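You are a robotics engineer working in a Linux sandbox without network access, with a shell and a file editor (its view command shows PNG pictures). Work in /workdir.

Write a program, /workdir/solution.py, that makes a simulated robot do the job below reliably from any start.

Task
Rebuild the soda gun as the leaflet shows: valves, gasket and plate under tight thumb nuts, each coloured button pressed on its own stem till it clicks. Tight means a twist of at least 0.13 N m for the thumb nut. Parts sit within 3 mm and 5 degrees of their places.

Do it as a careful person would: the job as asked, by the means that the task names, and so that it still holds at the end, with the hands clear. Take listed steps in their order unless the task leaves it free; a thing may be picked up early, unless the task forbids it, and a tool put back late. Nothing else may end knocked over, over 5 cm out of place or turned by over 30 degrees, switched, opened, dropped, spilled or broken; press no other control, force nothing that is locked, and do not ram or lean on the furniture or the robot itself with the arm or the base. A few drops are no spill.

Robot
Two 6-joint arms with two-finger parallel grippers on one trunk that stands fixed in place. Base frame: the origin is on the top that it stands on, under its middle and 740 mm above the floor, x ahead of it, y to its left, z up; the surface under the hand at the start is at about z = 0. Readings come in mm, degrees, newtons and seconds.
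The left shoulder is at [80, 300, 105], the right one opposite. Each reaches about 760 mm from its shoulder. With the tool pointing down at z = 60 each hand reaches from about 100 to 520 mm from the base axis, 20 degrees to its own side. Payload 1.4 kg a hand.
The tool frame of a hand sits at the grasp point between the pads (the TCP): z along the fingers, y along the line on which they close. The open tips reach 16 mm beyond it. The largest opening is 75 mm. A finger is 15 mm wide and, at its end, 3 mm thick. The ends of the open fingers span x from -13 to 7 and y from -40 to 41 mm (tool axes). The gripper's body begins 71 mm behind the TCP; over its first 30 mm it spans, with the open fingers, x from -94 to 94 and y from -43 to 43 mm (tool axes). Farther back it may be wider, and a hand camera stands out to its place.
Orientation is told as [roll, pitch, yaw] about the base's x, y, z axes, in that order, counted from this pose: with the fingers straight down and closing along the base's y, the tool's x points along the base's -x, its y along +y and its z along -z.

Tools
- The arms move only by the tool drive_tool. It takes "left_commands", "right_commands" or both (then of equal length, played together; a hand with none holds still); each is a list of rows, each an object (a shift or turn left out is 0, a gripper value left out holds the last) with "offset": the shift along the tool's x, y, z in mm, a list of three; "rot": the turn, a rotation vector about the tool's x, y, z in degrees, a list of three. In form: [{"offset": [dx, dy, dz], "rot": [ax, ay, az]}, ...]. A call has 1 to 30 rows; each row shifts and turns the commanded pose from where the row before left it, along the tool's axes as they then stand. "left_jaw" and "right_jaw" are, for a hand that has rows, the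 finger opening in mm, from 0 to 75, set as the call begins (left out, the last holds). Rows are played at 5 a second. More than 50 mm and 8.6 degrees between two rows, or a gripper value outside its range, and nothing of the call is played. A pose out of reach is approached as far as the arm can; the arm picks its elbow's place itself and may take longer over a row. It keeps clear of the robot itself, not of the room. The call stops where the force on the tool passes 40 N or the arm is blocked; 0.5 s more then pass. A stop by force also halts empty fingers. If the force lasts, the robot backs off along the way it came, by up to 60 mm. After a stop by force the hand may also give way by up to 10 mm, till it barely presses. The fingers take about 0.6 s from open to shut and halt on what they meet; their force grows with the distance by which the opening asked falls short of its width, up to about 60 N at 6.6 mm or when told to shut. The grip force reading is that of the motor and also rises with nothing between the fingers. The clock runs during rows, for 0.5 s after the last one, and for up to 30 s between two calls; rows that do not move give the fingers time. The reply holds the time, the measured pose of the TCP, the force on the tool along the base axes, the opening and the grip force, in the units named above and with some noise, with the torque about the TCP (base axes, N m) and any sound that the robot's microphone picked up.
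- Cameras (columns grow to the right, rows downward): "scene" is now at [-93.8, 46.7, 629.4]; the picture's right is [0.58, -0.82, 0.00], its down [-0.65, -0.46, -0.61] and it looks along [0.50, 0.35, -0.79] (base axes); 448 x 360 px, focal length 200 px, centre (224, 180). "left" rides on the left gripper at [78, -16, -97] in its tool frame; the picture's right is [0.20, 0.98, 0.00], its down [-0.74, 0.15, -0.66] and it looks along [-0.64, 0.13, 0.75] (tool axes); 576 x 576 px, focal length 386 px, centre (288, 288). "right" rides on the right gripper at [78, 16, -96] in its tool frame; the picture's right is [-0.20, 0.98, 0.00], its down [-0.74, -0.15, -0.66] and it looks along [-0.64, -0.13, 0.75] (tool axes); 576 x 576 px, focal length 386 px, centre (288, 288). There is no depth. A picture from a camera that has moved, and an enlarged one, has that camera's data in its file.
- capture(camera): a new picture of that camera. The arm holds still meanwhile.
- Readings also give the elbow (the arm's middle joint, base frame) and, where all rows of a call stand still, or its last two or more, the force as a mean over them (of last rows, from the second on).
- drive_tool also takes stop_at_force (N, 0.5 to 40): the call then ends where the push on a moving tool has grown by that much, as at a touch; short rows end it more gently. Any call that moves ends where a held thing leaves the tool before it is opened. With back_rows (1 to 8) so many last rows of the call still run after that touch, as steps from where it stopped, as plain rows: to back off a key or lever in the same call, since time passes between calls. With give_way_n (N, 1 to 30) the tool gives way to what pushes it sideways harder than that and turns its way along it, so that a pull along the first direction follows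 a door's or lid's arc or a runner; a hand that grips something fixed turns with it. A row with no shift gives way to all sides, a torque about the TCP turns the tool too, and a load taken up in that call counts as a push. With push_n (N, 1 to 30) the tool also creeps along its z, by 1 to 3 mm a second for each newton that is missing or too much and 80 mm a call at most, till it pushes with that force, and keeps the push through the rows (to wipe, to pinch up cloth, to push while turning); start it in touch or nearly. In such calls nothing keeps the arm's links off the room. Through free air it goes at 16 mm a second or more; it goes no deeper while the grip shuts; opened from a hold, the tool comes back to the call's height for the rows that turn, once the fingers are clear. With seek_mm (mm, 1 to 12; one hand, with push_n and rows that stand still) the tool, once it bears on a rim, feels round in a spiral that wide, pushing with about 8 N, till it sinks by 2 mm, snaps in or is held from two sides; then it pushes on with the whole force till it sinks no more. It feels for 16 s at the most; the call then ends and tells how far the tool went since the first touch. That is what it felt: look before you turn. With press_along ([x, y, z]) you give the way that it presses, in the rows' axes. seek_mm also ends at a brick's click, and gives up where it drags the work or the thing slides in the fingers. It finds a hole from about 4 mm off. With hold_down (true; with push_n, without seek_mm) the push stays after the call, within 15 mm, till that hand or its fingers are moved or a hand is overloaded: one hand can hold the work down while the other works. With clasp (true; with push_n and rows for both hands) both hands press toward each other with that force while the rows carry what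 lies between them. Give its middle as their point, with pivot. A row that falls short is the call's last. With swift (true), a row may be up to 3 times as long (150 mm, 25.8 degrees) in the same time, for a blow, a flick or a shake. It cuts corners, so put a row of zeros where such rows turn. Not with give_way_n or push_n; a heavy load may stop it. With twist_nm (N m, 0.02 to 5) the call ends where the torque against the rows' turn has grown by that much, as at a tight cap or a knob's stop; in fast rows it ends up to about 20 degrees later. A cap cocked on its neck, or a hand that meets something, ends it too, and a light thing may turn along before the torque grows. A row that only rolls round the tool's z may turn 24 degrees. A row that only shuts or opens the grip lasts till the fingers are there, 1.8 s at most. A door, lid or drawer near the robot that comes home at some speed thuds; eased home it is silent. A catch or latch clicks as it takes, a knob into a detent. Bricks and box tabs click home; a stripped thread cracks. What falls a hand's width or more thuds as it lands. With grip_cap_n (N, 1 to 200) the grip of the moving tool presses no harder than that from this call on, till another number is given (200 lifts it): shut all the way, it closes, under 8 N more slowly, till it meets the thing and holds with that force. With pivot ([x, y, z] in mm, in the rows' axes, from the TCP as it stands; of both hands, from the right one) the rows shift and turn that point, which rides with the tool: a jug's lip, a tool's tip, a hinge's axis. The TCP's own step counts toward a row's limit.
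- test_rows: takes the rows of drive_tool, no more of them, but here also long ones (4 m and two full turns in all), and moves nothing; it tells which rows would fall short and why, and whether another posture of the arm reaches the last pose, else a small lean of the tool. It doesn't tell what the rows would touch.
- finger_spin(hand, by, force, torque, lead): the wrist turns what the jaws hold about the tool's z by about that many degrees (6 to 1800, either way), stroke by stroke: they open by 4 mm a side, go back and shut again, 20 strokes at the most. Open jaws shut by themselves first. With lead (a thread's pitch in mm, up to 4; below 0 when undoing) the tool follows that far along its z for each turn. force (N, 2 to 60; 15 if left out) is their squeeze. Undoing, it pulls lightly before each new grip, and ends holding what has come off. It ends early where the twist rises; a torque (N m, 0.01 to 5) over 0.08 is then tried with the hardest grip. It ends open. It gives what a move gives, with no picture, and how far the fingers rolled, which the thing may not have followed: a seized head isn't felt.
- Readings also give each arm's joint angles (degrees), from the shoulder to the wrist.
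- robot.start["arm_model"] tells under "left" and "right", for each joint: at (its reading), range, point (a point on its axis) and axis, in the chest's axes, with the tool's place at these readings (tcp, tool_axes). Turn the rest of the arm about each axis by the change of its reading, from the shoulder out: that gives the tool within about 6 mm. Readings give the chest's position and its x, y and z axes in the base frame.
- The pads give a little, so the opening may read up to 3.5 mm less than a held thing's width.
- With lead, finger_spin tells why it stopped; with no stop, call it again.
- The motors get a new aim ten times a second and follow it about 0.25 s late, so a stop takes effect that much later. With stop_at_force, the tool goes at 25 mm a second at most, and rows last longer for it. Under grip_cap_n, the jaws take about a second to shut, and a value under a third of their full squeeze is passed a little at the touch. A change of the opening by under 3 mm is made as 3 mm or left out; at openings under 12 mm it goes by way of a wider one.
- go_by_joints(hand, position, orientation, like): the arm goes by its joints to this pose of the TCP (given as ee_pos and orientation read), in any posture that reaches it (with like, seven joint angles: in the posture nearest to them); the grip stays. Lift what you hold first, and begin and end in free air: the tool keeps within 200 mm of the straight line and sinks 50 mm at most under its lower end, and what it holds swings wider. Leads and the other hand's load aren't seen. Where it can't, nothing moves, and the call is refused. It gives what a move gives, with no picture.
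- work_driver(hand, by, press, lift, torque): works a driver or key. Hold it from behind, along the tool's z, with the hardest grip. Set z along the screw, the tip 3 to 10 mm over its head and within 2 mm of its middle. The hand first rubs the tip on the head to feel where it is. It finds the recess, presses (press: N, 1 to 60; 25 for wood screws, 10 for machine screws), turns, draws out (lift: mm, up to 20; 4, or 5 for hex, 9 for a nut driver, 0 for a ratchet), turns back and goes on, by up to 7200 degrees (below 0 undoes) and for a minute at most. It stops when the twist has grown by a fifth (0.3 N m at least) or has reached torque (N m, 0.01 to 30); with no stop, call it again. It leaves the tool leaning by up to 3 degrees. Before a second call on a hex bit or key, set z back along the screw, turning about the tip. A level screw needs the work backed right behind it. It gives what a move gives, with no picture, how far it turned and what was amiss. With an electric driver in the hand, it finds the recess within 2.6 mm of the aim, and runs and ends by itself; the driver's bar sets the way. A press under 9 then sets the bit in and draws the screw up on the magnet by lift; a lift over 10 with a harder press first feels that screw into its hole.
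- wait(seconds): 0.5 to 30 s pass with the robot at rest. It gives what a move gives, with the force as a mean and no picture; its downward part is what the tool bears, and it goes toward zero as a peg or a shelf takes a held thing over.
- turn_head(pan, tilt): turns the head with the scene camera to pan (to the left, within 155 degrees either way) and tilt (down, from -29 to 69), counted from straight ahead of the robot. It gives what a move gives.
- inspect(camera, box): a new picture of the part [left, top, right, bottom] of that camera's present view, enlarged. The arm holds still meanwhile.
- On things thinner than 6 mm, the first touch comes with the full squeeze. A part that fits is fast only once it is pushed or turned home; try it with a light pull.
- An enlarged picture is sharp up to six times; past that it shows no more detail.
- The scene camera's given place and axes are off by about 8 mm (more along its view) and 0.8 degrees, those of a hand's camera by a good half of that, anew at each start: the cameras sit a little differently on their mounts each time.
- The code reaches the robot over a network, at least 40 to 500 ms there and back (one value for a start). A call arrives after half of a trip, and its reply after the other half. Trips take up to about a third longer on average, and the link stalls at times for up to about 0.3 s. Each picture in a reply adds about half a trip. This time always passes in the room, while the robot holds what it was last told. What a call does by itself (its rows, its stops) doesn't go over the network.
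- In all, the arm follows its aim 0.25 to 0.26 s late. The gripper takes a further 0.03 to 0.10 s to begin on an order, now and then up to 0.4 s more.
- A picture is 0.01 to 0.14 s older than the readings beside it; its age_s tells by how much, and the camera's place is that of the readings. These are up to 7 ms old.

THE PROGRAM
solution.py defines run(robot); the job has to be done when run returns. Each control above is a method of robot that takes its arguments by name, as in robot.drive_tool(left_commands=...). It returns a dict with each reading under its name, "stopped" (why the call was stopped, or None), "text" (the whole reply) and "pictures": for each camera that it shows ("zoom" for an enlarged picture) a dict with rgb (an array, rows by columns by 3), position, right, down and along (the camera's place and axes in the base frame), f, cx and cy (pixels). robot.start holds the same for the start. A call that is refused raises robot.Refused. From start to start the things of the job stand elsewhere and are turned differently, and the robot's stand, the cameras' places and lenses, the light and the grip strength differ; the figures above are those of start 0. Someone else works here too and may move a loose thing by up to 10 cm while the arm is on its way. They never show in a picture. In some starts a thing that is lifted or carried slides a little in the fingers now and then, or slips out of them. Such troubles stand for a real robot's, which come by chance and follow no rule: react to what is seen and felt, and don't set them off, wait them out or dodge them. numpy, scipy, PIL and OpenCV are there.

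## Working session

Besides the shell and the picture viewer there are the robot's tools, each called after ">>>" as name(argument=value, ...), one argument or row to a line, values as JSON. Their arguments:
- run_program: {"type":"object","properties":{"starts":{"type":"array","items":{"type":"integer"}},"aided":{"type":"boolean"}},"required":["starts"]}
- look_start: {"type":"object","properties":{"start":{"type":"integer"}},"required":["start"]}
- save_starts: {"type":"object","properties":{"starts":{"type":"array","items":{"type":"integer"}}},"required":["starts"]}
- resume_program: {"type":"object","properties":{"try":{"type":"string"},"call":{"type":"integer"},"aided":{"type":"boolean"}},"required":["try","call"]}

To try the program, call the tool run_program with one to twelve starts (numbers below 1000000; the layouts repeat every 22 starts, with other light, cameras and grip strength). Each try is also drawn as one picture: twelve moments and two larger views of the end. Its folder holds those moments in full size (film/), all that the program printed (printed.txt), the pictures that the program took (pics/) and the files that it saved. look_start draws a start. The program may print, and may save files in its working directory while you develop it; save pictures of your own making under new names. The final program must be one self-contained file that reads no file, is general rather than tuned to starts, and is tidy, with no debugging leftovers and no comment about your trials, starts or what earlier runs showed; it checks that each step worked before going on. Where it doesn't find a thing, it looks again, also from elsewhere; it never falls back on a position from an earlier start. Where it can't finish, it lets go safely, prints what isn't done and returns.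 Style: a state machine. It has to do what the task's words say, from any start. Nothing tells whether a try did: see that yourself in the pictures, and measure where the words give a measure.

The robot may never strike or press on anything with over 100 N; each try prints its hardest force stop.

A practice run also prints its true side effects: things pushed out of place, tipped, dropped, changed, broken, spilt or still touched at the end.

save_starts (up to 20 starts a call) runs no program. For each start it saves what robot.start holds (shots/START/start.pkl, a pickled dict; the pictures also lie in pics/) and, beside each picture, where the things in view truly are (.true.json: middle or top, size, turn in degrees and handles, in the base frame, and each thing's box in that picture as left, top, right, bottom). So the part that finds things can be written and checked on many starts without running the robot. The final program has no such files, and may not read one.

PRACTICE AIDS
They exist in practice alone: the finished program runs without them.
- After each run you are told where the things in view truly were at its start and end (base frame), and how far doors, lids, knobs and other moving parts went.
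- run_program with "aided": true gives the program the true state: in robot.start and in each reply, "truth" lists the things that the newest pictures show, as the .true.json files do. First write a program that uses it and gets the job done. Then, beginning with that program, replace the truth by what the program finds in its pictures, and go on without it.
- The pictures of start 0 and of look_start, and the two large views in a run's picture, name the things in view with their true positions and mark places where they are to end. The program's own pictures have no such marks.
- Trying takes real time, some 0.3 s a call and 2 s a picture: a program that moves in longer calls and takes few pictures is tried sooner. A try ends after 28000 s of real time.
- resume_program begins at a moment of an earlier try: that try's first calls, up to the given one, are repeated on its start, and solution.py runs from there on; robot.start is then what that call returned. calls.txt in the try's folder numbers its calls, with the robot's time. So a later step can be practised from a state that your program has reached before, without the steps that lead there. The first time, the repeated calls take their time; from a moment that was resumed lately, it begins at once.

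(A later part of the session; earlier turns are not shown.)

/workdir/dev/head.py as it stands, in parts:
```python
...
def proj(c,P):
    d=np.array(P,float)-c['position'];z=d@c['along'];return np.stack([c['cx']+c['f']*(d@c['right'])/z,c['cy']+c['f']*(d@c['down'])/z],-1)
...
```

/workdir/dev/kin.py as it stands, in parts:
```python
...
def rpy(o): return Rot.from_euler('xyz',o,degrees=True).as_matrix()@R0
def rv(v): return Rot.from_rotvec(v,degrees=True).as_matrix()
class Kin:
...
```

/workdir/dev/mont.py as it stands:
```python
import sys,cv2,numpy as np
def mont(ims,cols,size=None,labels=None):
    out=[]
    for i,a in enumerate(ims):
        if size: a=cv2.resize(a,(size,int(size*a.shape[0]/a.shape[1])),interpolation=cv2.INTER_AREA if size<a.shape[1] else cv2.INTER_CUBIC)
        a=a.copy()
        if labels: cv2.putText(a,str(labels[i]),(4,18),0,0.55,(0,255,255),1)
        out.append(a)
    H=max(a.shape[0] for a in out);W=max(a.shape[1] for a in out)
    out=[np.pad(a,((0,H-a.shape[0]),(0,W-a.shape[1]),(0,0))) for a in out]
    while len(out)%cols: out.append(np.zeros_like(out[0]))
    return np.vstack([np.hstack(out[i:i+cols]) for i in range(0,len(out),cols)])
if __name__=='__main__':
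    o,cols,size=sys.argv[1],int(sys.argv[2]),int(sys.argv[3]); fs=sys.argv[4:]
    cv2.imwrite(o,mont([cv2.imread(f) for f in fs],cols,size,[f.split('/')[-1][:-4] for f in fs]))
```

View /workdir/out/b.png

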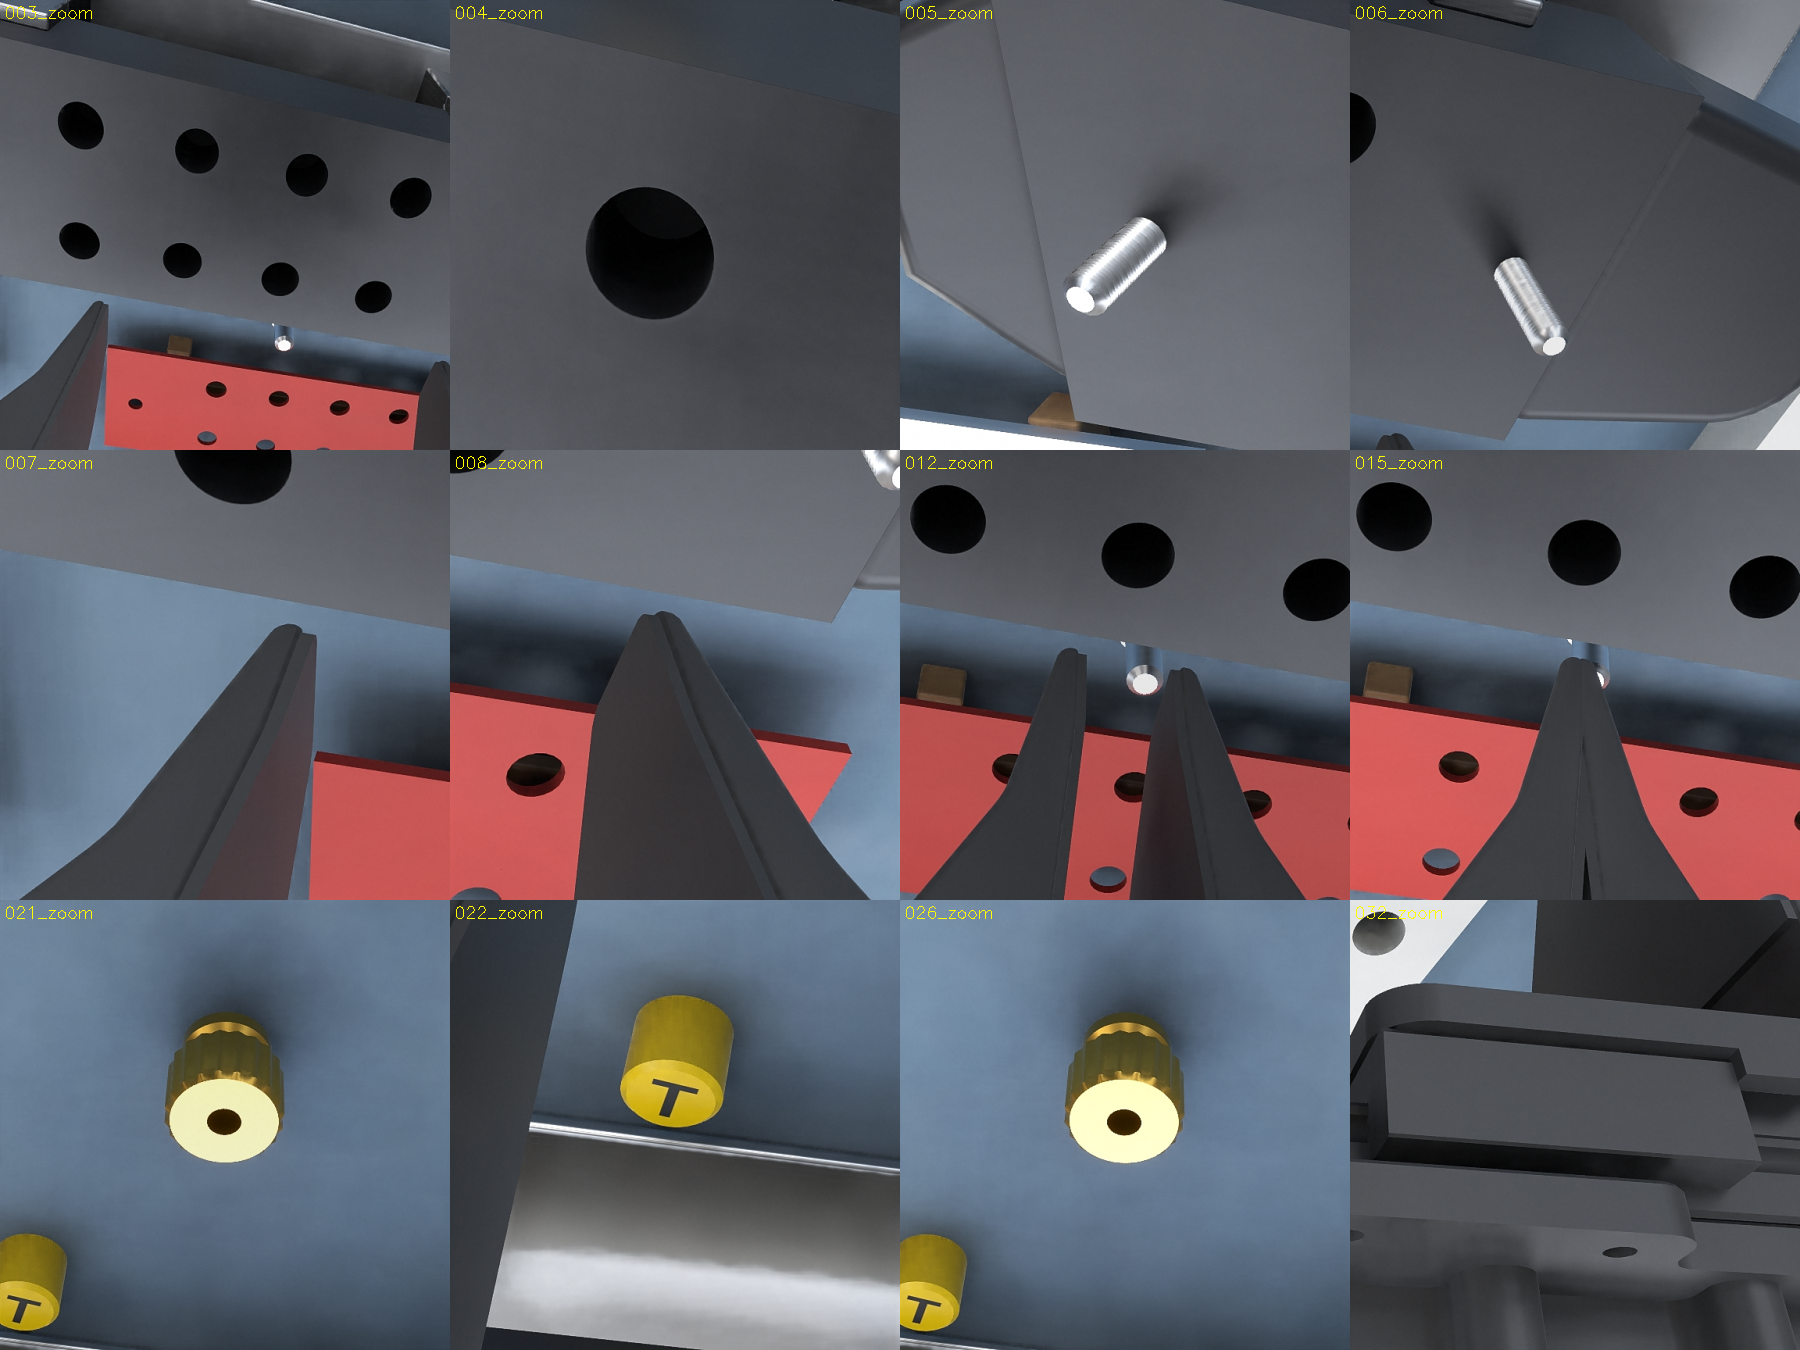

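```bash
cd /workdir; cat > dev/ba1.py <<'E'
import sys; sys.path.insert(0,'dev')
from head import *
from scipy.optimize import least_squares
from scipy import ndimage as ni
np.set_printoptions(precision=2,suppress=True,linewidth=200)
def cam(c): return np.array([c['right'],c['down'],c['along']]).T, np.array(c['position'])
def ray(c,uv):
    uv=np.atleast_2d(uv); R,p=cam(c); return np.c_[(uv[:,0]-c['cx'])/c['f'],(uv[:,1]-c['cy'])/c['f'],np.ones(len(uv))]@R.T
def onz(c,uv,z):
    d=ray(c,uv);p=c['position'];return p+d*((z-p[2])/d[:,2])[:,None]
def rim(g,cx,cy,r):
    a=np.linspace(0,2*np.pi,48,endpoint=False);t=np.arange(0.3*r,1.7*r+2,0.25)
    X=cx+np.cos(a)[:,None]*t;Y=cy+np.sin(a)[:,None]*t
    v=ni.map_coordinates(g,[Y,X],order=1,mode='nearest');d=ni.gaussian_filter1d(v,2,axis=1,order=1)
    k=np.clip(d.argmax(1),1,len(t)-2);i=np.arange(len(a));y0,y1,y2=d[i,k-1],d[i,k],d[i,k+1]
    s=t[k]+0.25*np.clip(0.5*(y0-y2)/(y0-2*y1+y2-1e-9),-1,1)
    return np.c_[cx+np.cos(a)*s,cy+np.sin(a)*s]+0.5
def holes(c,kind):
    im=c['rgb'].astype(np.float32)
    if kind=='gun':
        g=im.mean(2); m=cv2.GaussianBlur(g,(0,0),1)<18
    else:
        g=im[...,0]-(im[...,1]+im[...,2])/2; red=g>60; m=ni.binary_fill_holes(red)&~red
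    n,l,st,ce=cv2.connectedComponentsWithStats(m.astype(np.uint8)); out=[]
    for i in range(1,n):
        x,y,w,h,A=st[i]
        if A<25 or A>30000 or A/(w*h)<0.62 or max(w,h)>2*min(w,h) or x<3 or y<3 or x+w>573 or y+h>573: continue
        pts=rim(g,*ce[i],np.sqrt(A/np.pi))
        e=cv2.fitEllipse(pts.astype(np.float32)); 
        q=(pts-e[0])@np.array([[np.cos(np.radians(e[2])),-np.sin(np.radians(e[2]))],[np.sin(np.radians(e[2])),np.cos(np.radians(e[2]))]])
        res=(np.hypot(q[:,0]/e[1][0]*2,q[:,1]/e[1][1]*2)-1)*min(e[1])/2
        if res.std()<0.3+0.01*min(e[1]): out.append((np.array(e[0]),pts))
    return out
if __name__=='__main__':
    V=[]
    for run in('004','005'):
        D=pickle.load(open(f'runs/{run}_start0/data.pkl','rb'))
        for tag,cm,r in D['pics'][:(100 if run=='004' else 3)]:
            if cm=='left': V.append((r,r['pictures']['left']))
    for r,c in V:
        hs=holes(c,'gun'); gs=holes(c,'g')
        print(r['left_ee_pos'],r['left_orientation']);print('  ',[onz(c,h[0],65)[0,:2].round(0).tolist() for h in hs]);print('  ',[onz(c,h[0],14.5)[0,:2].round(0).tolist() for h in gs])
    pickle.dump(V,open('out/V.pkl','wb'))
E
python3 dev/ba1.py
```

```text
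Traceback (most recent call last):
  File "/workdir/dev/ba1.py", line 42, in <module>
    print(r['left_ee_pos'],r['left_orientation']);print('  ',[onz(c,h[0],65)[0,:2].round(0).tolist() for h in hs]);print('  ',[onz(c,h[0],14.5)[0,:2].round(0).tolist() for h in gs])
          ~^^^^^^^^^^^^^^^
KeyError: 'left_ee_pos'
```

```bash
cd /workdir; python3 - <<'E'
import pickle
D=pickle.load(open('runs/004_start0/data.pkl','rb'))
print({k:(v if k not in('pictures','truth') else '..') for k,v in D['pics'][0][2].items()})
E
sed -i "s/if cm=='left': V.append((r,r\['pictures'\]\['left'\]))/if cm=='left':\n                c=r['pictures']['left']; L=min(D['log'],key=lambda l:np.linalg.norm(np.array(l[3]['left_ee_pos'])+rpy(l[3]['left_orientation'])@[78,-16,-97]-c['position'])); V.append((L[3],c))/" dev/ba1.py; python3 dev/ba1.py
```

```text
{'stopped': None, 'text': 'taken', 'taken': '', 'truth': '..', 'pictures': '..'}
[381.2, 297.8, 138.8] [-0.1, -0.1, 0.0]
   [[341.0, 240.0], [342.0, 267.0], [342.0, 294.0], [342.0, 321.0], [370.0, 240.0], [370.0, 267.0], [370.0, 294.0], [370.0, 321.0], [416.0, 284.0], [416.0, 305.0], [415.0, 346.0]]
   [[450.0, 285.0], [449.0, 311.0], [464.0, 252.0], [449.0, 338.0], [448.0, 364.0], [477.0, 285.0], [477.0, 311.0], [476.0, 338.0], [475.0, 364.0]]
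[341.0, 298.4, 140.0] [-0.1, -0.1, 0.0]
   [[340.0, 239.0], [340.0, 267.0], [340.0, 294.0], [340.0, 320.0], [369.0, 239.0], [368.0, 266.0], [368.0, 293.0], [368.0, 320.0], [405.0, 304.0], [404.0, 325.0]]
   [[447.0, 284.0], [446.0, 311.0], [446.0, 337.0], [445.0, 363.0], [474.0, 284.0], [473.0, 311.0], [473.0, 337.0], [472.0, 363.0]]
[339.3, 298.8, 159.4] [-0.1, -0.1, 0.0]
   [[340.0, 239.0], [340.0, 266.0], [340.0, 293.0], [340.0, 320.0], [368.0, 239.0], [368.0, 266.0], [368.0, 293.0], [368.0, 320.0], [407.0, 326.0]]
   [[447.0, 284.0], [446.0, 310.0], [445.0, 337.0], [445.0, 363.0], [474.0, 284.0], [473.0, 310.0], [473.0, 337.0], [472.0, 363.0]]
[330.9, 239.4, 148.8] [-0.2, 0.2, 0.0]
   [[339.0, 237.0], [339.0, 264.0], [339.0, 291.0], [339.0, 317.0], [367.0, 237.0], [367.0, 264.0], [367.0, 290.0]]
   [[445.0, 281.0], [445.0, 307.0], [472.0, 280.0], [472.0, 306.0], [471.0, 332.0]]
[330.1, 360.1, 151.0] [0.0, -0.4, 0.2]
   [[340.0, 238.0], [340.0, 266.0], [340.0, 294.0], [340.0, 321.0], [369.0, 239.0], [369.0, 266.0], [368.0, 293.0], [368.0, 321.0], [404.0, 318.0]]
   [[447.0, 311.0], [446.0, 338.0], [446.0, 365.0], [474.0, 312.0], [473.0, 338.0], [473.0, 365.0]]
[330.4, 329.8, 149.7] [0.1, 0.4, 44.8]
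   [[370.0, 236.0], [341.0, 264.0], [370.0, 263.0], [341.0, 291.0], [370.0, 290.0], [341.0, 318.0], [370.0, 317.0], [415.0, 298.0], [414.0, 319.0]]
   [[466.0, 248.0], [451.0, 281.0], [479.0, 281.0], [450.0, 307.0], [477.0, 307.0], [477.0, 334.0], [461.0, 392.0]]
[350.9, 319.9, 149.4] [0.3, 0.0, 89.8]
   [[373.0, 262.0], [344.0, 262.0], [435.0, 292.0], [373.0, 289.0], [344.0, 289.0], [373.0, 315.0], [344.0, 316.0], [435.0, 333.0]]
   [[483.0, 306.0], [454.0, 306.0], [482.0, 332.0], [230.0, 286.0], [454.0, 332.0], [482.0, 359.0], [454.0, 359.0], [467.0, 391.0]]
[398.6, 320.1, 135.6] [0.4, 0.1, 89.8]
   [[447.0, 271.0], [374.0, 262.0], [345.0, 263.0], [447.0, 292.0], [375.0, 289.0], [345.0, 290.0], [447.0, 312.0], [375.0, 316.0], [446.0, 332.0], [346.0, 317.0]]
   [[485.0, 280.0], [456.0, 280.0], [485.0, 306.0], [456.0, 306.0], [485.0, 333.0], [456.0, 333.0], [484.0, 359.0], [456.0, 359.0]]
[330.1, 250.1, 149.4] [-0.1, 0.2, -44.6]
   [[340.0, 321.0], [340.0, 294.0], [368.0, 320.0], [339.0, 267.0], [368.0, 294.0], [339.0, 240.0], [367.0, 267.0], [405.0, 328.0], [405.0, 308.0], [367.0, 240.0], [406.0, 287.0]]
   [[445.0, 364.0], [445.0, 338.0], [472.0, 364.0], [445.0, 312.0], [472.0, 338.0], [445.0, 285.0], [472.0, 311.0], [472.0, 285.0]]
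[351.1, 250.7, 148.9] [-0.3, 0.1, -89.8]
   [[425.0, 317.0], [343.0, 296.0], [372.0, 296.0], [343.0, 269.0], [371.0, 269.0], [343.0, 242.0], [371.0, 243.0]]
   [[450.0, 315.0], [478.0, 315.0], [450.0, 288.0], [478.0, 288.0], [464.0, 256.0], [212.0, 183.0]]
[261.7, 298.7, 150.2] [0.0, 0.0, -0.4]
   [[335.0, 266.0], [334.0, 292.0], [334.0, 319.0], [362.0, 265.0], [362.0, 292.0], [361.0, 318.0]]
   [[439.0, 283.0], [438.0, 309.0], [438.0, 335.0], [437.0, 361.0], [465.0, 283.0], [465.0, 309.0], [464.0, 335.0], [463.0, 361.0]]
[260.1, 200.3, 121.4] [-0.3, -0.1, 0.0]
   [[218.0, 263.0], [333.0, 235.0], [333.0, 261.0], [360.0, 234.0], [360.0, 260.0]]
   [[230.0, 289.0], [462.0, 276.0], [461.0, 301.0]]
[370.9, 289.4, 124.0] [-0.2, 0.3, 0.0]
   [[342.0, 238.0], [342.0, 266.0], [342.0, 293.0], [342.0, 319.0], [370.0, 238.0], [370.0, 265.0], [370.0, 292.0], [370.0, 319.0], [411.0, 281.0], [411.0, 301.0], [410.0, 320.0]]
   [[449.0, 283.0], [449.0, 309.0], [464.0, 250.0], [448.0, 335.0], [448.0, 362.0], [476.0, 283.0], [476.0, 309.0], [475.0, 335.0], [474.0, 361.0]]
```

```bash
cd /workdir; cat > dev/ba2.py <<'E'
from ba1 import *
from kin import Kin
V=pickle.load(open('out/V.pkl','rb'))
D=pickle.load(open('runs/004_start0/data.pkl','rb')); S=D['start']; K=Kin(S)
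Rt=rpy(S['left_orientation']);Rc,pc=cam(S['pictures']['left']); Rm=Rt.T@Rc; pm=Rt.T@(pc-S['left_ee_pos']); print(pm,Rm)
obs=[]
for i,(r,c) in enumerate(V):
    for e,pts in holes(c,'gun'):
        P=onz(c,e,65)[0]
        if 325<P[0]<385 and 225<P[1]<330: obs.append((i,'b',int(P[0]>(354 if i<10 or i==12 else 348)+3*(i in(6,7,9))),int(round((P[1]-238)/27)),pts))
    for e,pts in holes(c,'g'):
        P=onz(c,e,14.5)[0]
        if 430<P[0]<490:
            if P[1]<262: obs.append((i,'s',0,0,pts))
            elif P[1]>380: obs.append((i,'s',0,1,pts))
            else: obs.append((i,'g',int(P[0]>(462 if i<10 or i==12 else 451)+6*(i in(6,7))),int(round((P[1]-282)/26.5)),pts))
        elif np.hypot(P[0]-230,P[1]-288)<8: obs.append((i,'n',0,0,pts))
        elif np.hypot(P[0]-212,P[1]-183)<8: obs.append((i,'n',0,1,pts))
def rot2(a): a=np.radians(a);return np.array([[np.cos(a),-np.sin(a)],[np.sin(a),np.cos(a)]])
def poses(x):
    out=[]
    for i,(r,c) in enumerate(V):
        R,p=cam(c); d=x[15+6*i:21+6*i]; out.append((rv(d[3:])@R,p+d[:3]))
    return out
def res(x):
    gx,gy,gz,ga,pa,pb,rb,rg,rs,s0,s1,g0,ka,kx,ky=x[:15]; T=poses(x); out=[]
    for i,k,a,b,pts in obs:
        R,p=T[i];c=V[i][1]
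        if k=='b': C=np.r_[[gx,gy]+rot2(ga)@[(a-.5)*pa,(b-1.5)*pb],gz];r=rb
        elif k=='g': C=np.r_[[kx,ky]+rot2(ka)@[(a-.5)*pa,(b-1.5)*pb+g0],14.5];r=rg
        elif k=='s': C=np.r_[[kx,ky]+rot2(ka)@[0,(s0,s1)[b]],14.5];r=rs
        else: C=np.array([[233,289,20],[218,182,20]][b],float);r=None
        d=np.c_[(pts-288)/c['f'],np.ones(len(pts))]@R.T; Q=p+d*((C[2]-p[2])/d[:,2])[:,None]
        if k=='b': out.append((np.linalg.norm(Q-C,axis=1)-r)[::4]/0.1)
        else: out.append((Q.mean(0)-C)[:2]/(0.15 if r else 0.7))
    out.append([(kx-475)/.3,(ky-329)/.3,(ka-1)/.3,(pb-28)*100,(s0+s1)*1,rg-4,rs-3]); out.append(x[15:]/30)
    return np.concatenate(out)
x=np.r_[360,285,65,0,28,28,5,4,3,-74,74,0,1,475,329,np.zeros(6*len(V))]
s=least_squares(res,x,loss='soft_l1');print(s.cost,len(s.fun),np.median(np.abs(s.fun)));print(dict(zip('gx,gy,gz,ga,pa,pb,rb,rg,rs,s0,s1,g0,ka,kx,ky'.split(','),s.x[:15].round(2).tolist())))
T=poses(s.x)
for (r,c),(R,p) in zip(V,T):
    R1,p1=cam(c); print(np.array(r['left_joint angles']),'dp tcp',(p-R@Rm.T@pm)-(p1-R1@Rm.T@pm),'drot',Rot.from_matrix(R@R1.T).as_rotvec(degrees=True))
pickle.dump((T,s.x[:15]),open('out/T.pkl','wb'))
# gasket corners
for i in (6,7,4,5):
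    c=dict(V[i][1]);R,p=T[i];c.update(position=p,right=R[:,0],down=R[:,1],along=R[:,2])
    im=c['rgb'].astype(float);red=(im[...,0]-(im[...,1]+im[...,2])/2)>70
    l,n=ni.label(red);k=np.bincount(l[red]).argmax();v,u=np.nonzero(l==k);Q=(onz(c,np.c_[u,v]+.5,14.5)[:,:2]-s.x[13:15])@rot2(s.x[12]);print(i,Q.min(0),Q.max(0))
E
cd dev; cd ..; PYTHONPATH=dev python3 dev/ba2.py
```

```text
Traceback (most recent call last):
  File "/workdir/dev/ba2.py", line 1, in <module>
    from ba1 import *
  File "/workdir/dev/ba1.py", line 2, in <module>
    from head import *
  File "/workdir/dev/head.py", line 1, in <module>
    import numpy as np, pickle, json, cv2
ModuleNotFoundError: No module named 'cv2'
```

```bash
cd /workdir; echo $PYTHONPATH; python3 dev/ba2.py
```

```text
[ 78.12 -16.27 -96.43] [[ 0.2  -0.74 -0.64]
 [ 0.98  0.15  0.13]
 [ 0.   -0.66  0.76]]
248.91486770797735 1351 0.40890989502168296
{'gx': 359.72, 'gy': 280.14, 'gz': 66.29, 'ga': 0.12, 'pa': 30.01, 'pb': 28.0, 'rb': 5.29, 'rg': 4.0, 'rs': 3.0, 's0': -76.05, 's1': 76.24, 'g0': 0.05, 'ka': 0.91, 'kx': 475.04, 'ky': 329.03}
[ 0.3 20.9  0.  76.6 82.4 89.9  0.3] dp tcp [-1.45 -2.09  8.03] drot [ 1.33 -2.24  0.6 ]
[ 0.2 11.5  0.  88.5 79.9 89.9  0.2] dp tcp [-1.76 -1.92  8.02] drot [ 1.32 -2.2   0.62]
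[ 0.1 11.6  0.  83.9 84.4 89.9  0.1] dp tcp [-1.86 -2.11  8.16] drot [ 1.37 -2.26  0.6 ]
[10.8 10.9  0.  87.2 82.  89.8 10.8] dp tcp [-1.29 -1.81  7.76] drot [ 1.18 -2.3   0.76]
[-10.9  10.3   0.   87.3  82.   89.9 -10.7] dp tcp [-2.3  -0.59  8.03] drot [ 1.53 -2.12  0.75]
[-11.4   8.4   0.   90.1  82.   89.9  33.3] dp tcp [-1.15 -0.6   7.7 ] drot [ 1.8  -1.58  0.62]
[-12.4   6.1   0.   92.6  81.6  90.   77.4] dp tcp [-0.45  0.7   8.1 ] drot [ 1.63 -1.07  0.68]
[-10.7  16.4   0.   83.3  80.6  90.   79.1] dp tcp [-0.17  1.21  8.44] drot [ 1.55 -1.    0.84]
[ 15.    9.2   0.   89.2  81.9  90.  -29.5] dp tcp [-1.96 -1.23  8.29] drot [ 0.57 -2.59  0.86]
[ 17.7   7.8   0.   90.9  81.6  90.  -72.1] dp tcp [-2.07 -0.42  9.1 ] drot [-0.08 -2.4   0.86]
[  0.4  -5.6   0.  104.2  81.4  90.    0. ] dp tcp [-1.85 -1.62  8.08] drot [ 1.3  -2.32  0.6 ]
[ 22.1  -2.    0.  107.3  74.4  89.8  22. ] dp tcp [-1.3  -2.77  7.76] drot [ 0.99 -2.42  0.84]
[ 1.6 18.6  0.  83.2 78.5 89.8  1.6] dp tcp [-1.48 -0.51  8.05] drot [ 1.35 -2.19  0.85]
6 [-28.71 -47.37] [28.44 89.06]
7 [-28.57 -57.46] [28.53 89.2 ]
4 [-28.66 -29.1 ] [28.22 88.73]
5 [-28.56 -88.85] [28.38 23.48]
```

```bash
cd /workdir; cat > dev/t1.py <<'E'
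from ba1 import *
from mont import mont
ims=[]
for s in range(20):
    S=pickle.load(open(f'shots/{s}/start.pkl','rb'))
    Rt=rpy(S['left_orientation']);c=S['pictures']['left'];Rc,pc=cam(c); Rm=Rt.T@Rc; pm=Rt.T@(pc-S['left_ee_pos'])
    if s==0: Rm0=Rm
    print(s,pm,Rot.from_matrix(Rm@Rm0.T).as_rotvec(degrees=True),S['left_opening'])
    im=cv2.resize(c['rgb'][:,:,::-1],None,fx=2,fy=2,interpolation=cv2.INTER_CUBIC)
    for y in(-37.5,37.5):
        u,v=proj(c,S['left_ee_pos']+Rt@[-3,y,16]); cv2.drawMarker(im,(int(2*u),int(2*v)),(0,255,0),0,10,1)
    ims.append(im[340:640,260:900])
cv2.imwrite('out/a.png',mont(ims,4,480,range(20)))
E
python3 dev/t1.py
```

```text
0 [ 78.12 -16.27 -96.43] [-0. -0.  0.] 75.0
1 [ 77.84 -16.01 -96.51] [-0.05 -0.02  0.01] 75.0
2 [ 78.35 -16.5  -96.39] [-0.11 -0.11 -0.09] 75.0
3 [ 78.13 -16.1  -96.2 ] [-0.02 -0.06 -0.14] 75.1
4 [ 78.28 -16.4  -96.53] [-0.14  0.09 -0.12] 75.0
5 [ 77.96 -16.18 -96.43] [-0.05 -0.05 -0.12] 75.0
6 [ 78.23 -16.31 -96.63] [-0.08 -0.08 -0.08] 75.0
7 [ 78.58 -16.31 -96.42] [-0.05 -0.12 -0.11] 75.0
8 [ 78.1  -16.2  -96.56] [ 0.05 -0.05 -0.21] 75.1
9 [ 78.3  -16.04 -96.09] [-0.02 -0.17 -0.09] 75.2
10 [ 78.33 -16.2  -96.35] [-0.08 -0.08 -0.11] 75.0
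11 [ 78.47 -16.11 -96.53] [-0.05 -0.06 -0.07] 75.0
12 [ 78.11 -16.4  -96.27] [-0.05 -0.15 -0.08] 75.0
13 [ 78.25 -16.37 -96.37] [-0.11 -0.1  -0.11] 75.0
14 [ 78.18 -16.3  -96.23] [ 0.04  0.04 -0.11] 75.1
15 [ 78.26 -16.21 -96.77] [-0.14 -0.1  -0.11] 75.1
16 [ 78.1  -15.98 -96.46] [-0.13 -0.16  0.07] 75.0
17 [ 78.22 -16.01 -96.67] [-0.07 -0.04 -0.11] 74.9
18 [ 78.35 -16.24 -96.33] [-0.13 -0.1  -0.11] 75.0
19 [ 77.87 -16.42 -96.36] [-0.01 -0.01 -0.17] 74.9
```

View /workdir/out/a.png

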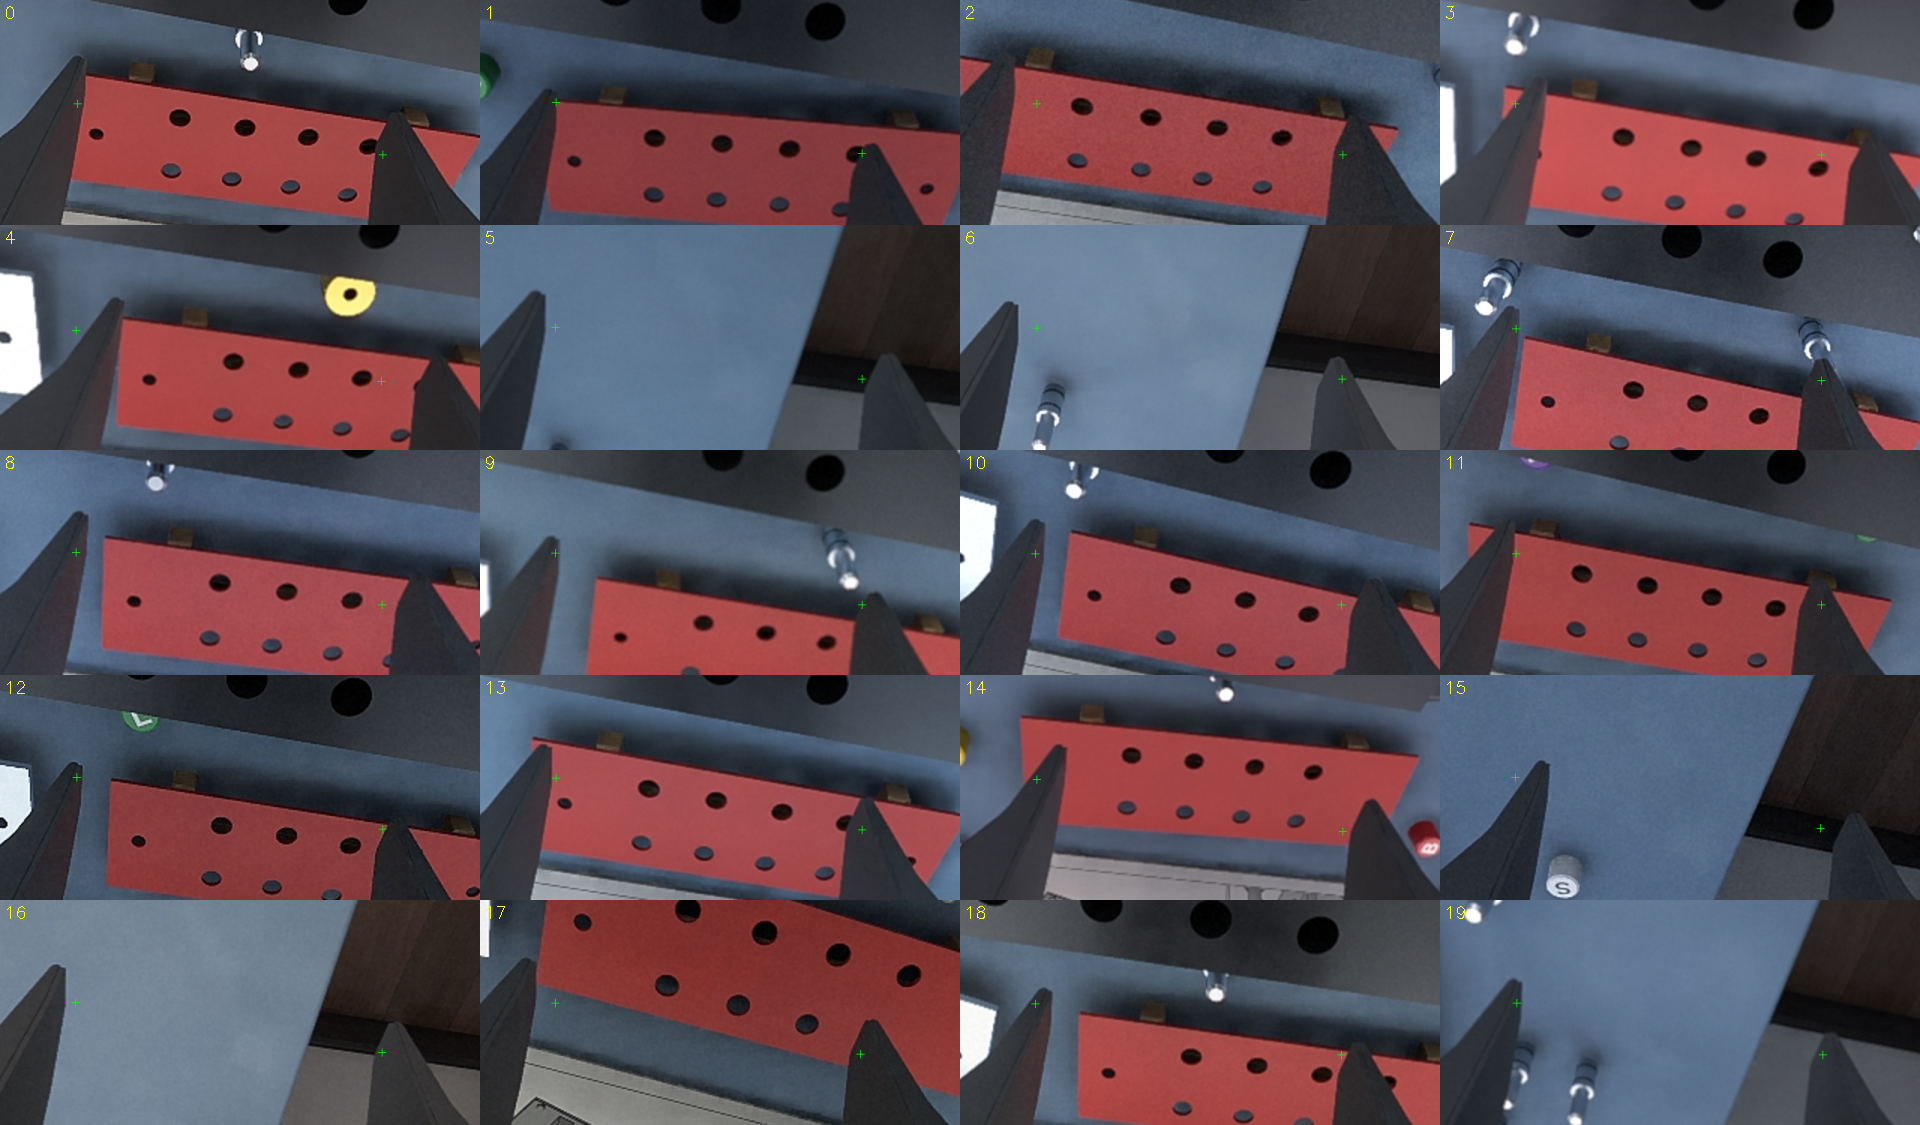

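```bash
cd /workdir; cat > dev/head2.py <<'E'
import numpy as np, pickle, json, cv2, time
from scipy.spatial.transform import Rotation as Rot
np.set_printoptions(precision=2,suppress=True,linewidth=200)
R0=np.diag([-1.,1,-1])
def rpy(o): return Rot.from_euler('xyz',o,degrees=True).as_matrix()@R0
def rv(v): return Rot.from_rotvec(v,degrees=True).as_matrix()
def ori(pitch,yaw,roll=0): return rpy([roll,pitch,yaw])
def proj(c,P):
    d=np.array(P,float)-c['position'];z=d@c['along'];return np.stack([c['cx']+c['f']*(d@c['right'])/z,c['cy']+c['f']*(d@c['down'])/z],-1)
class Kin:
    def __init__(s,start,hand='left'):
        m=start['arm_model'][hand]; I=[0,1,3,4,5,6]
        c=np.array(start['chest position'])
        s.q0=np.array(m['at'])[I]; s.rng=np.array(m['range'])[I]
        s.pt=np.array(m['point'])[I]+c; s.ax=np.array(m['axis'])[I]; s.ax/=np.linalg.norm(s.ax,axis=1)[:,None]
        s.p0=np.array(m['tcp'])+c; s.R0=Rot.from_matrix(np.array(m['tool_axes']).T).as_matrix()
    def fk(s,q,jac=False):
        R=np.eye(3);t=np.zeros(3);A=[];P=[]
        for i in range(6):
            A.append(R@s.ax[i]);P.append(R@s.pt[i]+t)
            Ri=cv2.Rodrigues(s.ax[i]*np.radians(q[i]-s.q0[i]))[0]; t=t+R@(s.pt[i]-Ri@s.pt[i]); R=R@Ri
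        p=R@s.p0+t
        if jac:
            A=np.array(A);P=np.array(P)
            return p,R@s.R0,np.vstack([np.cross(A,p-P).T*np.pi/180,A.T]),P
        return p,R@s.R0
    def ik(s,p,R,q=None,m=0):
        if q is None:
            az=np.degrees(np.arctan2(p[1]-s.pt[0][1],p[0]-s.pt[0][0])); yaw=np.degrees(np.arctan2(-R[0,1],R[1,1])); q=np.array([az*s.ax[0][2],26,90,60,90,((yaw-az+180)%360-180)*-s.ax[0][2]])
        q=np.array(q,float)
        for i in range(40):
            pp,RR,J,_=s.fk(q,True)
            e=np.r_[p-pp,np.degrees(cv2.Rodrigues(R@RR.T)[0][:,0])]
            if np.abs(e).max()<1e-3: break
            dq=np.linalg.solve(J.T@J+1e-3*np.eye(6),J.T@e); q+=dq*min(1,15/np.abs(dq).max())
        return q,np.abs(e).max()<0.01 and np.all(q>=s.rng[:,0]+m) and np.all(q<=s.rng[:,1]-m)
class H:
    def __init__(s,robot,hand='left'):
        s.robot=robot; s.hand=hand; s.r=robot.start; s.sync(); s.log=[]; s.pics=[]; s.k=Kin(robot.start,hand); s.quiet=False
    def sync(s): s.p=np.array(s.r[s.hand+'_ee_pos']); s.R=rpy(s.r[s.hand+'_orientation'])
    def note(s,tag,r):
        s.r=r;H=s.hand
        s.log.append((tag,s.p.copy(),s.R.copy(),{k:v for k,v in r.items() if k!='pictures'}))
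        extra=[l for l in r['text'].split('\n') if not l.startswith(('left_','right_','time','chest','head',H+' joints allow','stops so far'))]
        if not s.quiet or extra: print(tag,r['time'],'cmd',s.p.round(1),'got',r[H+'_ee_pos'],r[H+'_orientation'],'F',r[H+'_ft_force'],'T',r[H+'_wrist_torque'],'jaw',r[H+'_opening'],r[H+'_gripper_force'],extra)
        if r['stopped'] or 'out of reach' in r['text']: s.sync()
        return r
    def rows(s,way):
        rows=[];p,R=s.p,s.R
        for p1,R1 in way:
            rows.append({'offset':(R.T@(p1-p)).tolist(),'rot':Rot.from_matrix(R.T@R1).as_rotvec(degrees=True).tolist()}); p,R=p1,R1
        return rows
    def play(s,way,tag='go',**k):
        for i in range(0,len(way),30):
            w=way[i:i+30]; r=s.robot.drive_tool(**{s.hand+'_commands':s.rows(w)},**k); s.p,s.R=w[-1]; s.note(tag,r)
            if r['stopped'] or 'out of reach' in r['text']: break
        return r
    def go(s,p,R=None,step=40,still=0,tag='go',**k):
        p=np.array(p,float);R=s.R if R is None else R
        v=Rot.from_matrix(s.R.T@R).as_rotvec(degrees=True)
        n=int(max(1,np.ceil(np.linalg.norm(p-s.p)/step),np.ceil(np.linalg.norm(v)/8)))
        return s.play([(s.p+(p-s.p)*i/n,s.R@rv(v*i/n)) for i in range(1,n+1)]+[(p,R)]*still,tag,**k)
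    def jway(s,p,R):
        q0=s.k.ik(s.p,s.R)[0];q1=s.k.ik(np.array(p,float),R)[0]
        for n in range(1,60):
            way=[s.k.fk(q0+(q1-q0)*i/n) for i in range(1,n+1)]
            if all(np.linalg.norm(r['offset'])<45 and np.linalg.norm(r['rot'])<8.3 for r in s.rows(way)): return way
    def cap(s,cam=None,tag=''):
        cam=cam or s.hand
        r=s.robot.capture(camera=cam); s.pics.append((tag,cam,r,len(s.log)-1)); s.last=r['pictures'][cam]; s.truth=r.get('truth'); return s.last
    def zoom(s,box,cam=None,tag=''):
        cam=cam or s.hand
        r=s.robot.inspect(camera=cam,box=[int(b) for b in box]); s.pics.append((tag,cam+'z',r,len(s.log)-1)); s.truth=r.get('truth'); return r['pictures']['zoom']
    def save(s):
        pickle.dump({'log':s.log,'pics':s.pics,'start':s.robot.start},open('data.pkl','wb'))
PM=np.array([78.2,-16.25,-96.42]); RM=np.array([[0.2040,-0.7400,-0.6410],[0.979,0.1542,0.1335],[0.0,-0.6548,0.7558]])
E
cat > dev/e3.py <<'E'
def run(robot):
    h=H(robot); h.quiet=True; t0=time.time()
    rng=np.random.default_rng(1)
    T={t['name']:t for t in robot.start['truth']}
    groups=[np.array([[360+a,280+b,66] for a in(-15,15) for b in(-42,42)],float)]*3
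    for n,z in(('gun gasket',14),('button plate',16),('valve holder',18)):
        if n in T:
            c=np.array(T[n]['centre'],float);c[2]=z
            groups.append(c+np.array([[a,b,0] if n!='valve holder' else [b,a,0] for a in(-15,15) for b in(-42,42)]))
    h.go(h.p+[0,0,25]); h.go([350,300,150] if h.p[1]<400 else h.p,ori(0,0) if h.p[1]<400 else h.R)
    def floor(p,R):
        tips=p+np.array([[0,40,16],[0,-40,16],[94,43,-71],[94,-43,-71],[-43,94,-71],[-43,-94,-71],[43,94,-71],[43,-94,-71]])@R.T
        ok=True
        for t in tips:
            z=100 if (300<t[0]<420 and 80<t[1]<450) or t[1]<20 else 52
            if t[0]>515 and t[1]<600: z=max(z,(t[0]-515)*1.6+30)
            ok&=t[2]>z
        return ok
    n=0
    while n<45:
        g=groups[rng.integers(len(groups))]
        p=np.array([rng.uniform(150,530),rng.uniform(50,600),rng.uniform(65,220)])
        az=np.degrees(np.arctan2(p[1]-300,p[0]-60))
        R=rv([0,0,az])@rpy([rng.uniform(-10,10),rng.uniform(-25,8),0])@rv([0,0,rng.uniform(-105,105)])
        Rc=R@RM;c=dict(position=p+R@PM,right=Rc[:,0],down=Rc[:,1],along=Rc[:,2],f=385.7,cx=288,cy=288)
        if ((g-c['position'])@c['along']).min()<50 or np.linalg.norm(g.mean(0)-c['position'])>230: continue
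        uv=proj(c,g)
        if uv.min()<25 or uv[:,0].max()>550 or uv[:,1].max()>230 or not floor(p,R) or not h.k.ik(p,R,m=3)[1]: continue
        way=h.jway(p,R)
        if len(way)>22 or not all(floor(*w) for w in way): continue
        t=robot.test_rows(left_commands=h.rows(way))
        if n==0: print(t)
        if 'short' in t['text'] and 'none' not in t['text'] and 'no row' not in t['text']: print(t['text']); continue
        h.play(way+[way[-1]]); h.cap(); n+=1
    print('real',time.time()-t0)
    h.save()
E
cat dev/head2.py dev/e3.py > solution.py; python3 - <<'E'
import sys; sys.path.insert(0,'dev')
from ba1 import *
Ms=[]
for s in range(20):
    S=pickle.load(open(f'shots/{s}/start.pkl','rb'))
    Rt=rpy(S['left_orientation']);c=S['pictures']['left'];Rc,pc=cam(c); Ms.append((Rt.T@Rc,Rt.T@(pc-S['left_ee_pos'])))
np.set_printoptions(precision=4)
print(Rot.from_matrix([m[0] for m in Ms]).mean().as_matrix(),np.mean([m[1] for m in Ms],0))
E
```

```text
[[ 0.2033 -0.7387 -0.6427]
 [ 0.9791  0.1535  0.1333]
 [ 0.0002 -0.6564  0.7545]] [ 78.2017 -16.2284 -96.4266]
```

>>> run_program(
  starts=[0],
  aided=true,
)

```text
start 0: the program ran to its end; ended at 147 s after 137 calls; force stops 0; side effects: none; picture: runs/006_start0/film.png
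truly, at the start (base frame, mm): valve spool middle [417.0, 306.0, 19.0], turned 62.0 degrees; valve spool middle [502.0, 554.0, 19.0], turned 111.0 degrees; valve spool middle [485.0, 513.0, 19.0], turned -64.0 degrees; gun gasket middle [475.0, 329.0, 13.0], turned -89.0 degrees; button plate middle [458.0, 100.0, 14.0], turned -87.0 degrees; thumb nut middle [218.0, 182.0, 10.0], turned 172.0 degrees; bar torch middle [398.0, -389.0, 54.0], turned -30.0 degrees; snuffer lid middle [475.0, -245.0, 35.0], turned -90.0 degrees; serving slate middle [360.0, -225.0, 9.0], turned -90.0 degrees; gasket rest middle [475.0, 329.0, 6.0], turned -89.0 degrees; brass chimney middle [255.0, -255.0, 14.0], turned -90.0 degrees; valve holder middle [370.0, 495.0, 9.0], turned -90.0 degrees; rim seal middle [255.0, -155.0, 6.0], turned -90.0 degrees; soda gun leaflet middle [632.0, 274.0, 133.0], turned -90.0 degrees; smoke top middle [475.0, -105.0, 18.0], turned -90.0 degrees; plate rest middle [458.0, 100.0, 6.0], turned -87.0 degrees
truly, at the end (base frame, mm): gun gasket middle [475.0, 329.0, 13.0], turned -89.0 degrees; button plate middle [458.0, 100.0, 14.0], turned -87.0 degrees; thumb nut middle [218.0, 182.0, 10.0], turned 172.0 degrees; green button middle [253.0, 28.0, 7.0], turned -70.0 degrees; yellow button middle [295.0, 259.0, 7.0], turned 81.0 degrees; red button middle [332.0, 21.0, 7.0], turned 100.0 degrees; purple button middle [271.0, 214.0, 7.0], turned 10.0 degrees; bar torch middle [398.0, -389.0, 54.0], turned -30.0 degrees; snuffer lid middle [475.0, -245.0, 35.0], turned -90.0 degrees; serving slate middle [360.0, -225.0, 9.0], turned -90.0 degrees; brass chimney middle [255.0, -255.0, 14.0], turned -90.0 degrees; rim seal middle [255.0, -155.0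, 6.0], turned -90.0 degrees; smoke top middle [475.0, -105.0, 18.0], turned -90.0 degrees; smoker leaflet middle [629.0, -225.0, 133.0], turned -90.0 degrees; ice block middle [380.0, -45.0, 22.0], turned -78.0 degrees; ice dish middle [380.0, -45.0, 5.0], turned -90.0 degrees
{'stopped': None, 'text': 'every row is in reach', 'every row is in reach': '', 'truth': [{'name': 'valve spool', 'centre': [417.0, 306.0, 19.0], 'size': [10.0, 10.0, 37.0], 'yaw': 62.0, 'tilt': 0, 'foot_top_z': [0.0, 37.0]}, {'name': 'valve spool', 'centre': [502.0, 554.0, 19.0], 'size': [10.0, 10.0, 37.0], 'yaw': 111.0, 'tilt': 0, 'foot_top_z': [0.0, 37.0]}, {'name': 'valve spool', 'centre': [485.0, 513.0, 19.0], 'size': [10.0, 10.0, 37.0], 'yaw': -64.0, 'tilt': 0, 'foot_top_z': [0.0, 37.0]}, {'name': 'gun gasket', 'centre': [475.0, 329.0, 13.0], 'size': [178.0, 57.0, 2.0], 'yaw': -89.0, 'tilt': 0, 'foot_top_z': [12.0, 15.0]}, {'name': 'button plate', 'centre': [458.0, 100.0, 14.0], 'size': [178.0, 57.0, 4.0], 'yaw': -87.0, 'tilt': 0, 'foot_top_z': [12.0, 16.0]}, {'name': 'thumb nut', 'centre': [218.0, 182.0, 10.0], 'size': [21.0, 21.0, 20.0], 'yaw': 172.0, 'tilt': 0, 'foot_top_z': [0.0, 20.0]}, {'name': 'bar torch', 'centre': [398.0, -389.0, 54.0], 'size': [50.0, 33.0, 108.0], 'yaw': -30.0, 'tilt': 0, 'foot_top_z': [0.0, 108.0]}, {'name': 'snuffer lid', 'centre': [475.0, -245.0, 35.0], 'size': [51.0, 51.0, 70.0], 'yaw': -90.0, 'tilt': 0, 'foot_top_z': [0.0, 70.0]}, {'name': 'serving slate', 'centre': [360.0, -225.0, 9.0], 'size': [180.0, 105.0, 18.0], 'yaw': -90.0, 'tilt': 0, 'foot_top_z': [0.0, 18.0]}, {'name': 'brass chimney', 'centre': [255.0, -255.0, 14.0], 'size': [38.0, 38.0, 28.0], 'yaw': -90.0, 'tilt': 0, 'foot_top_z': [0.0, 28.0]}, {'name': 'gasket rest', 'centre': [475.0, 329.0, 6.0],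 'size': [130.0, 60.0, 12.0], 'yaw': -89.0, 'tilt': 0, 'foot_top_z': [0.0, 12.0]}, {'name': 'rim seal', 'centre': [255.0, -155.0, 6.0], 'size': [69.0, 69.0, 11.0], 'yaw': -90.0, 'tilt': 0, 'foot_top_z': [0.0, 11.0]}, {'name': 'smoke top', 'centre': [475.0, -105.0, 18.0], 'size': [88.0, 88.0, 36.0], 'yaw': -90.0, 'tilt': 0, 'foot_top_z': [0.0, 36.0]}, {'name': 'smoker leaflet', 'centre': [629.0, -225.0, 133.0], 'size': [420.0, 193.0, 265.0], 'yaw': -90.0, 'tilt': 0, 'foot_top_z': [0.0, 265.0]}, {'name': 'valve holder', 'centre': [370.0, 495.0, 9.0], 'size': [75.0, 165.0, 18.0], 'yaw': -90.0, 'tilt': 0, 'foot_top_z': [0.0, 18.0]}, {'name': 'plate rest', 'centre': [458.0, 100.0, 6.0], 'size': [130.0, 60.0, 12.0], 'yaw': -87.0, 'tilt': 0, 'foot_top_z': [0.0, 12.0]}], 'pictures': {}}
real 177.1032953262329
```

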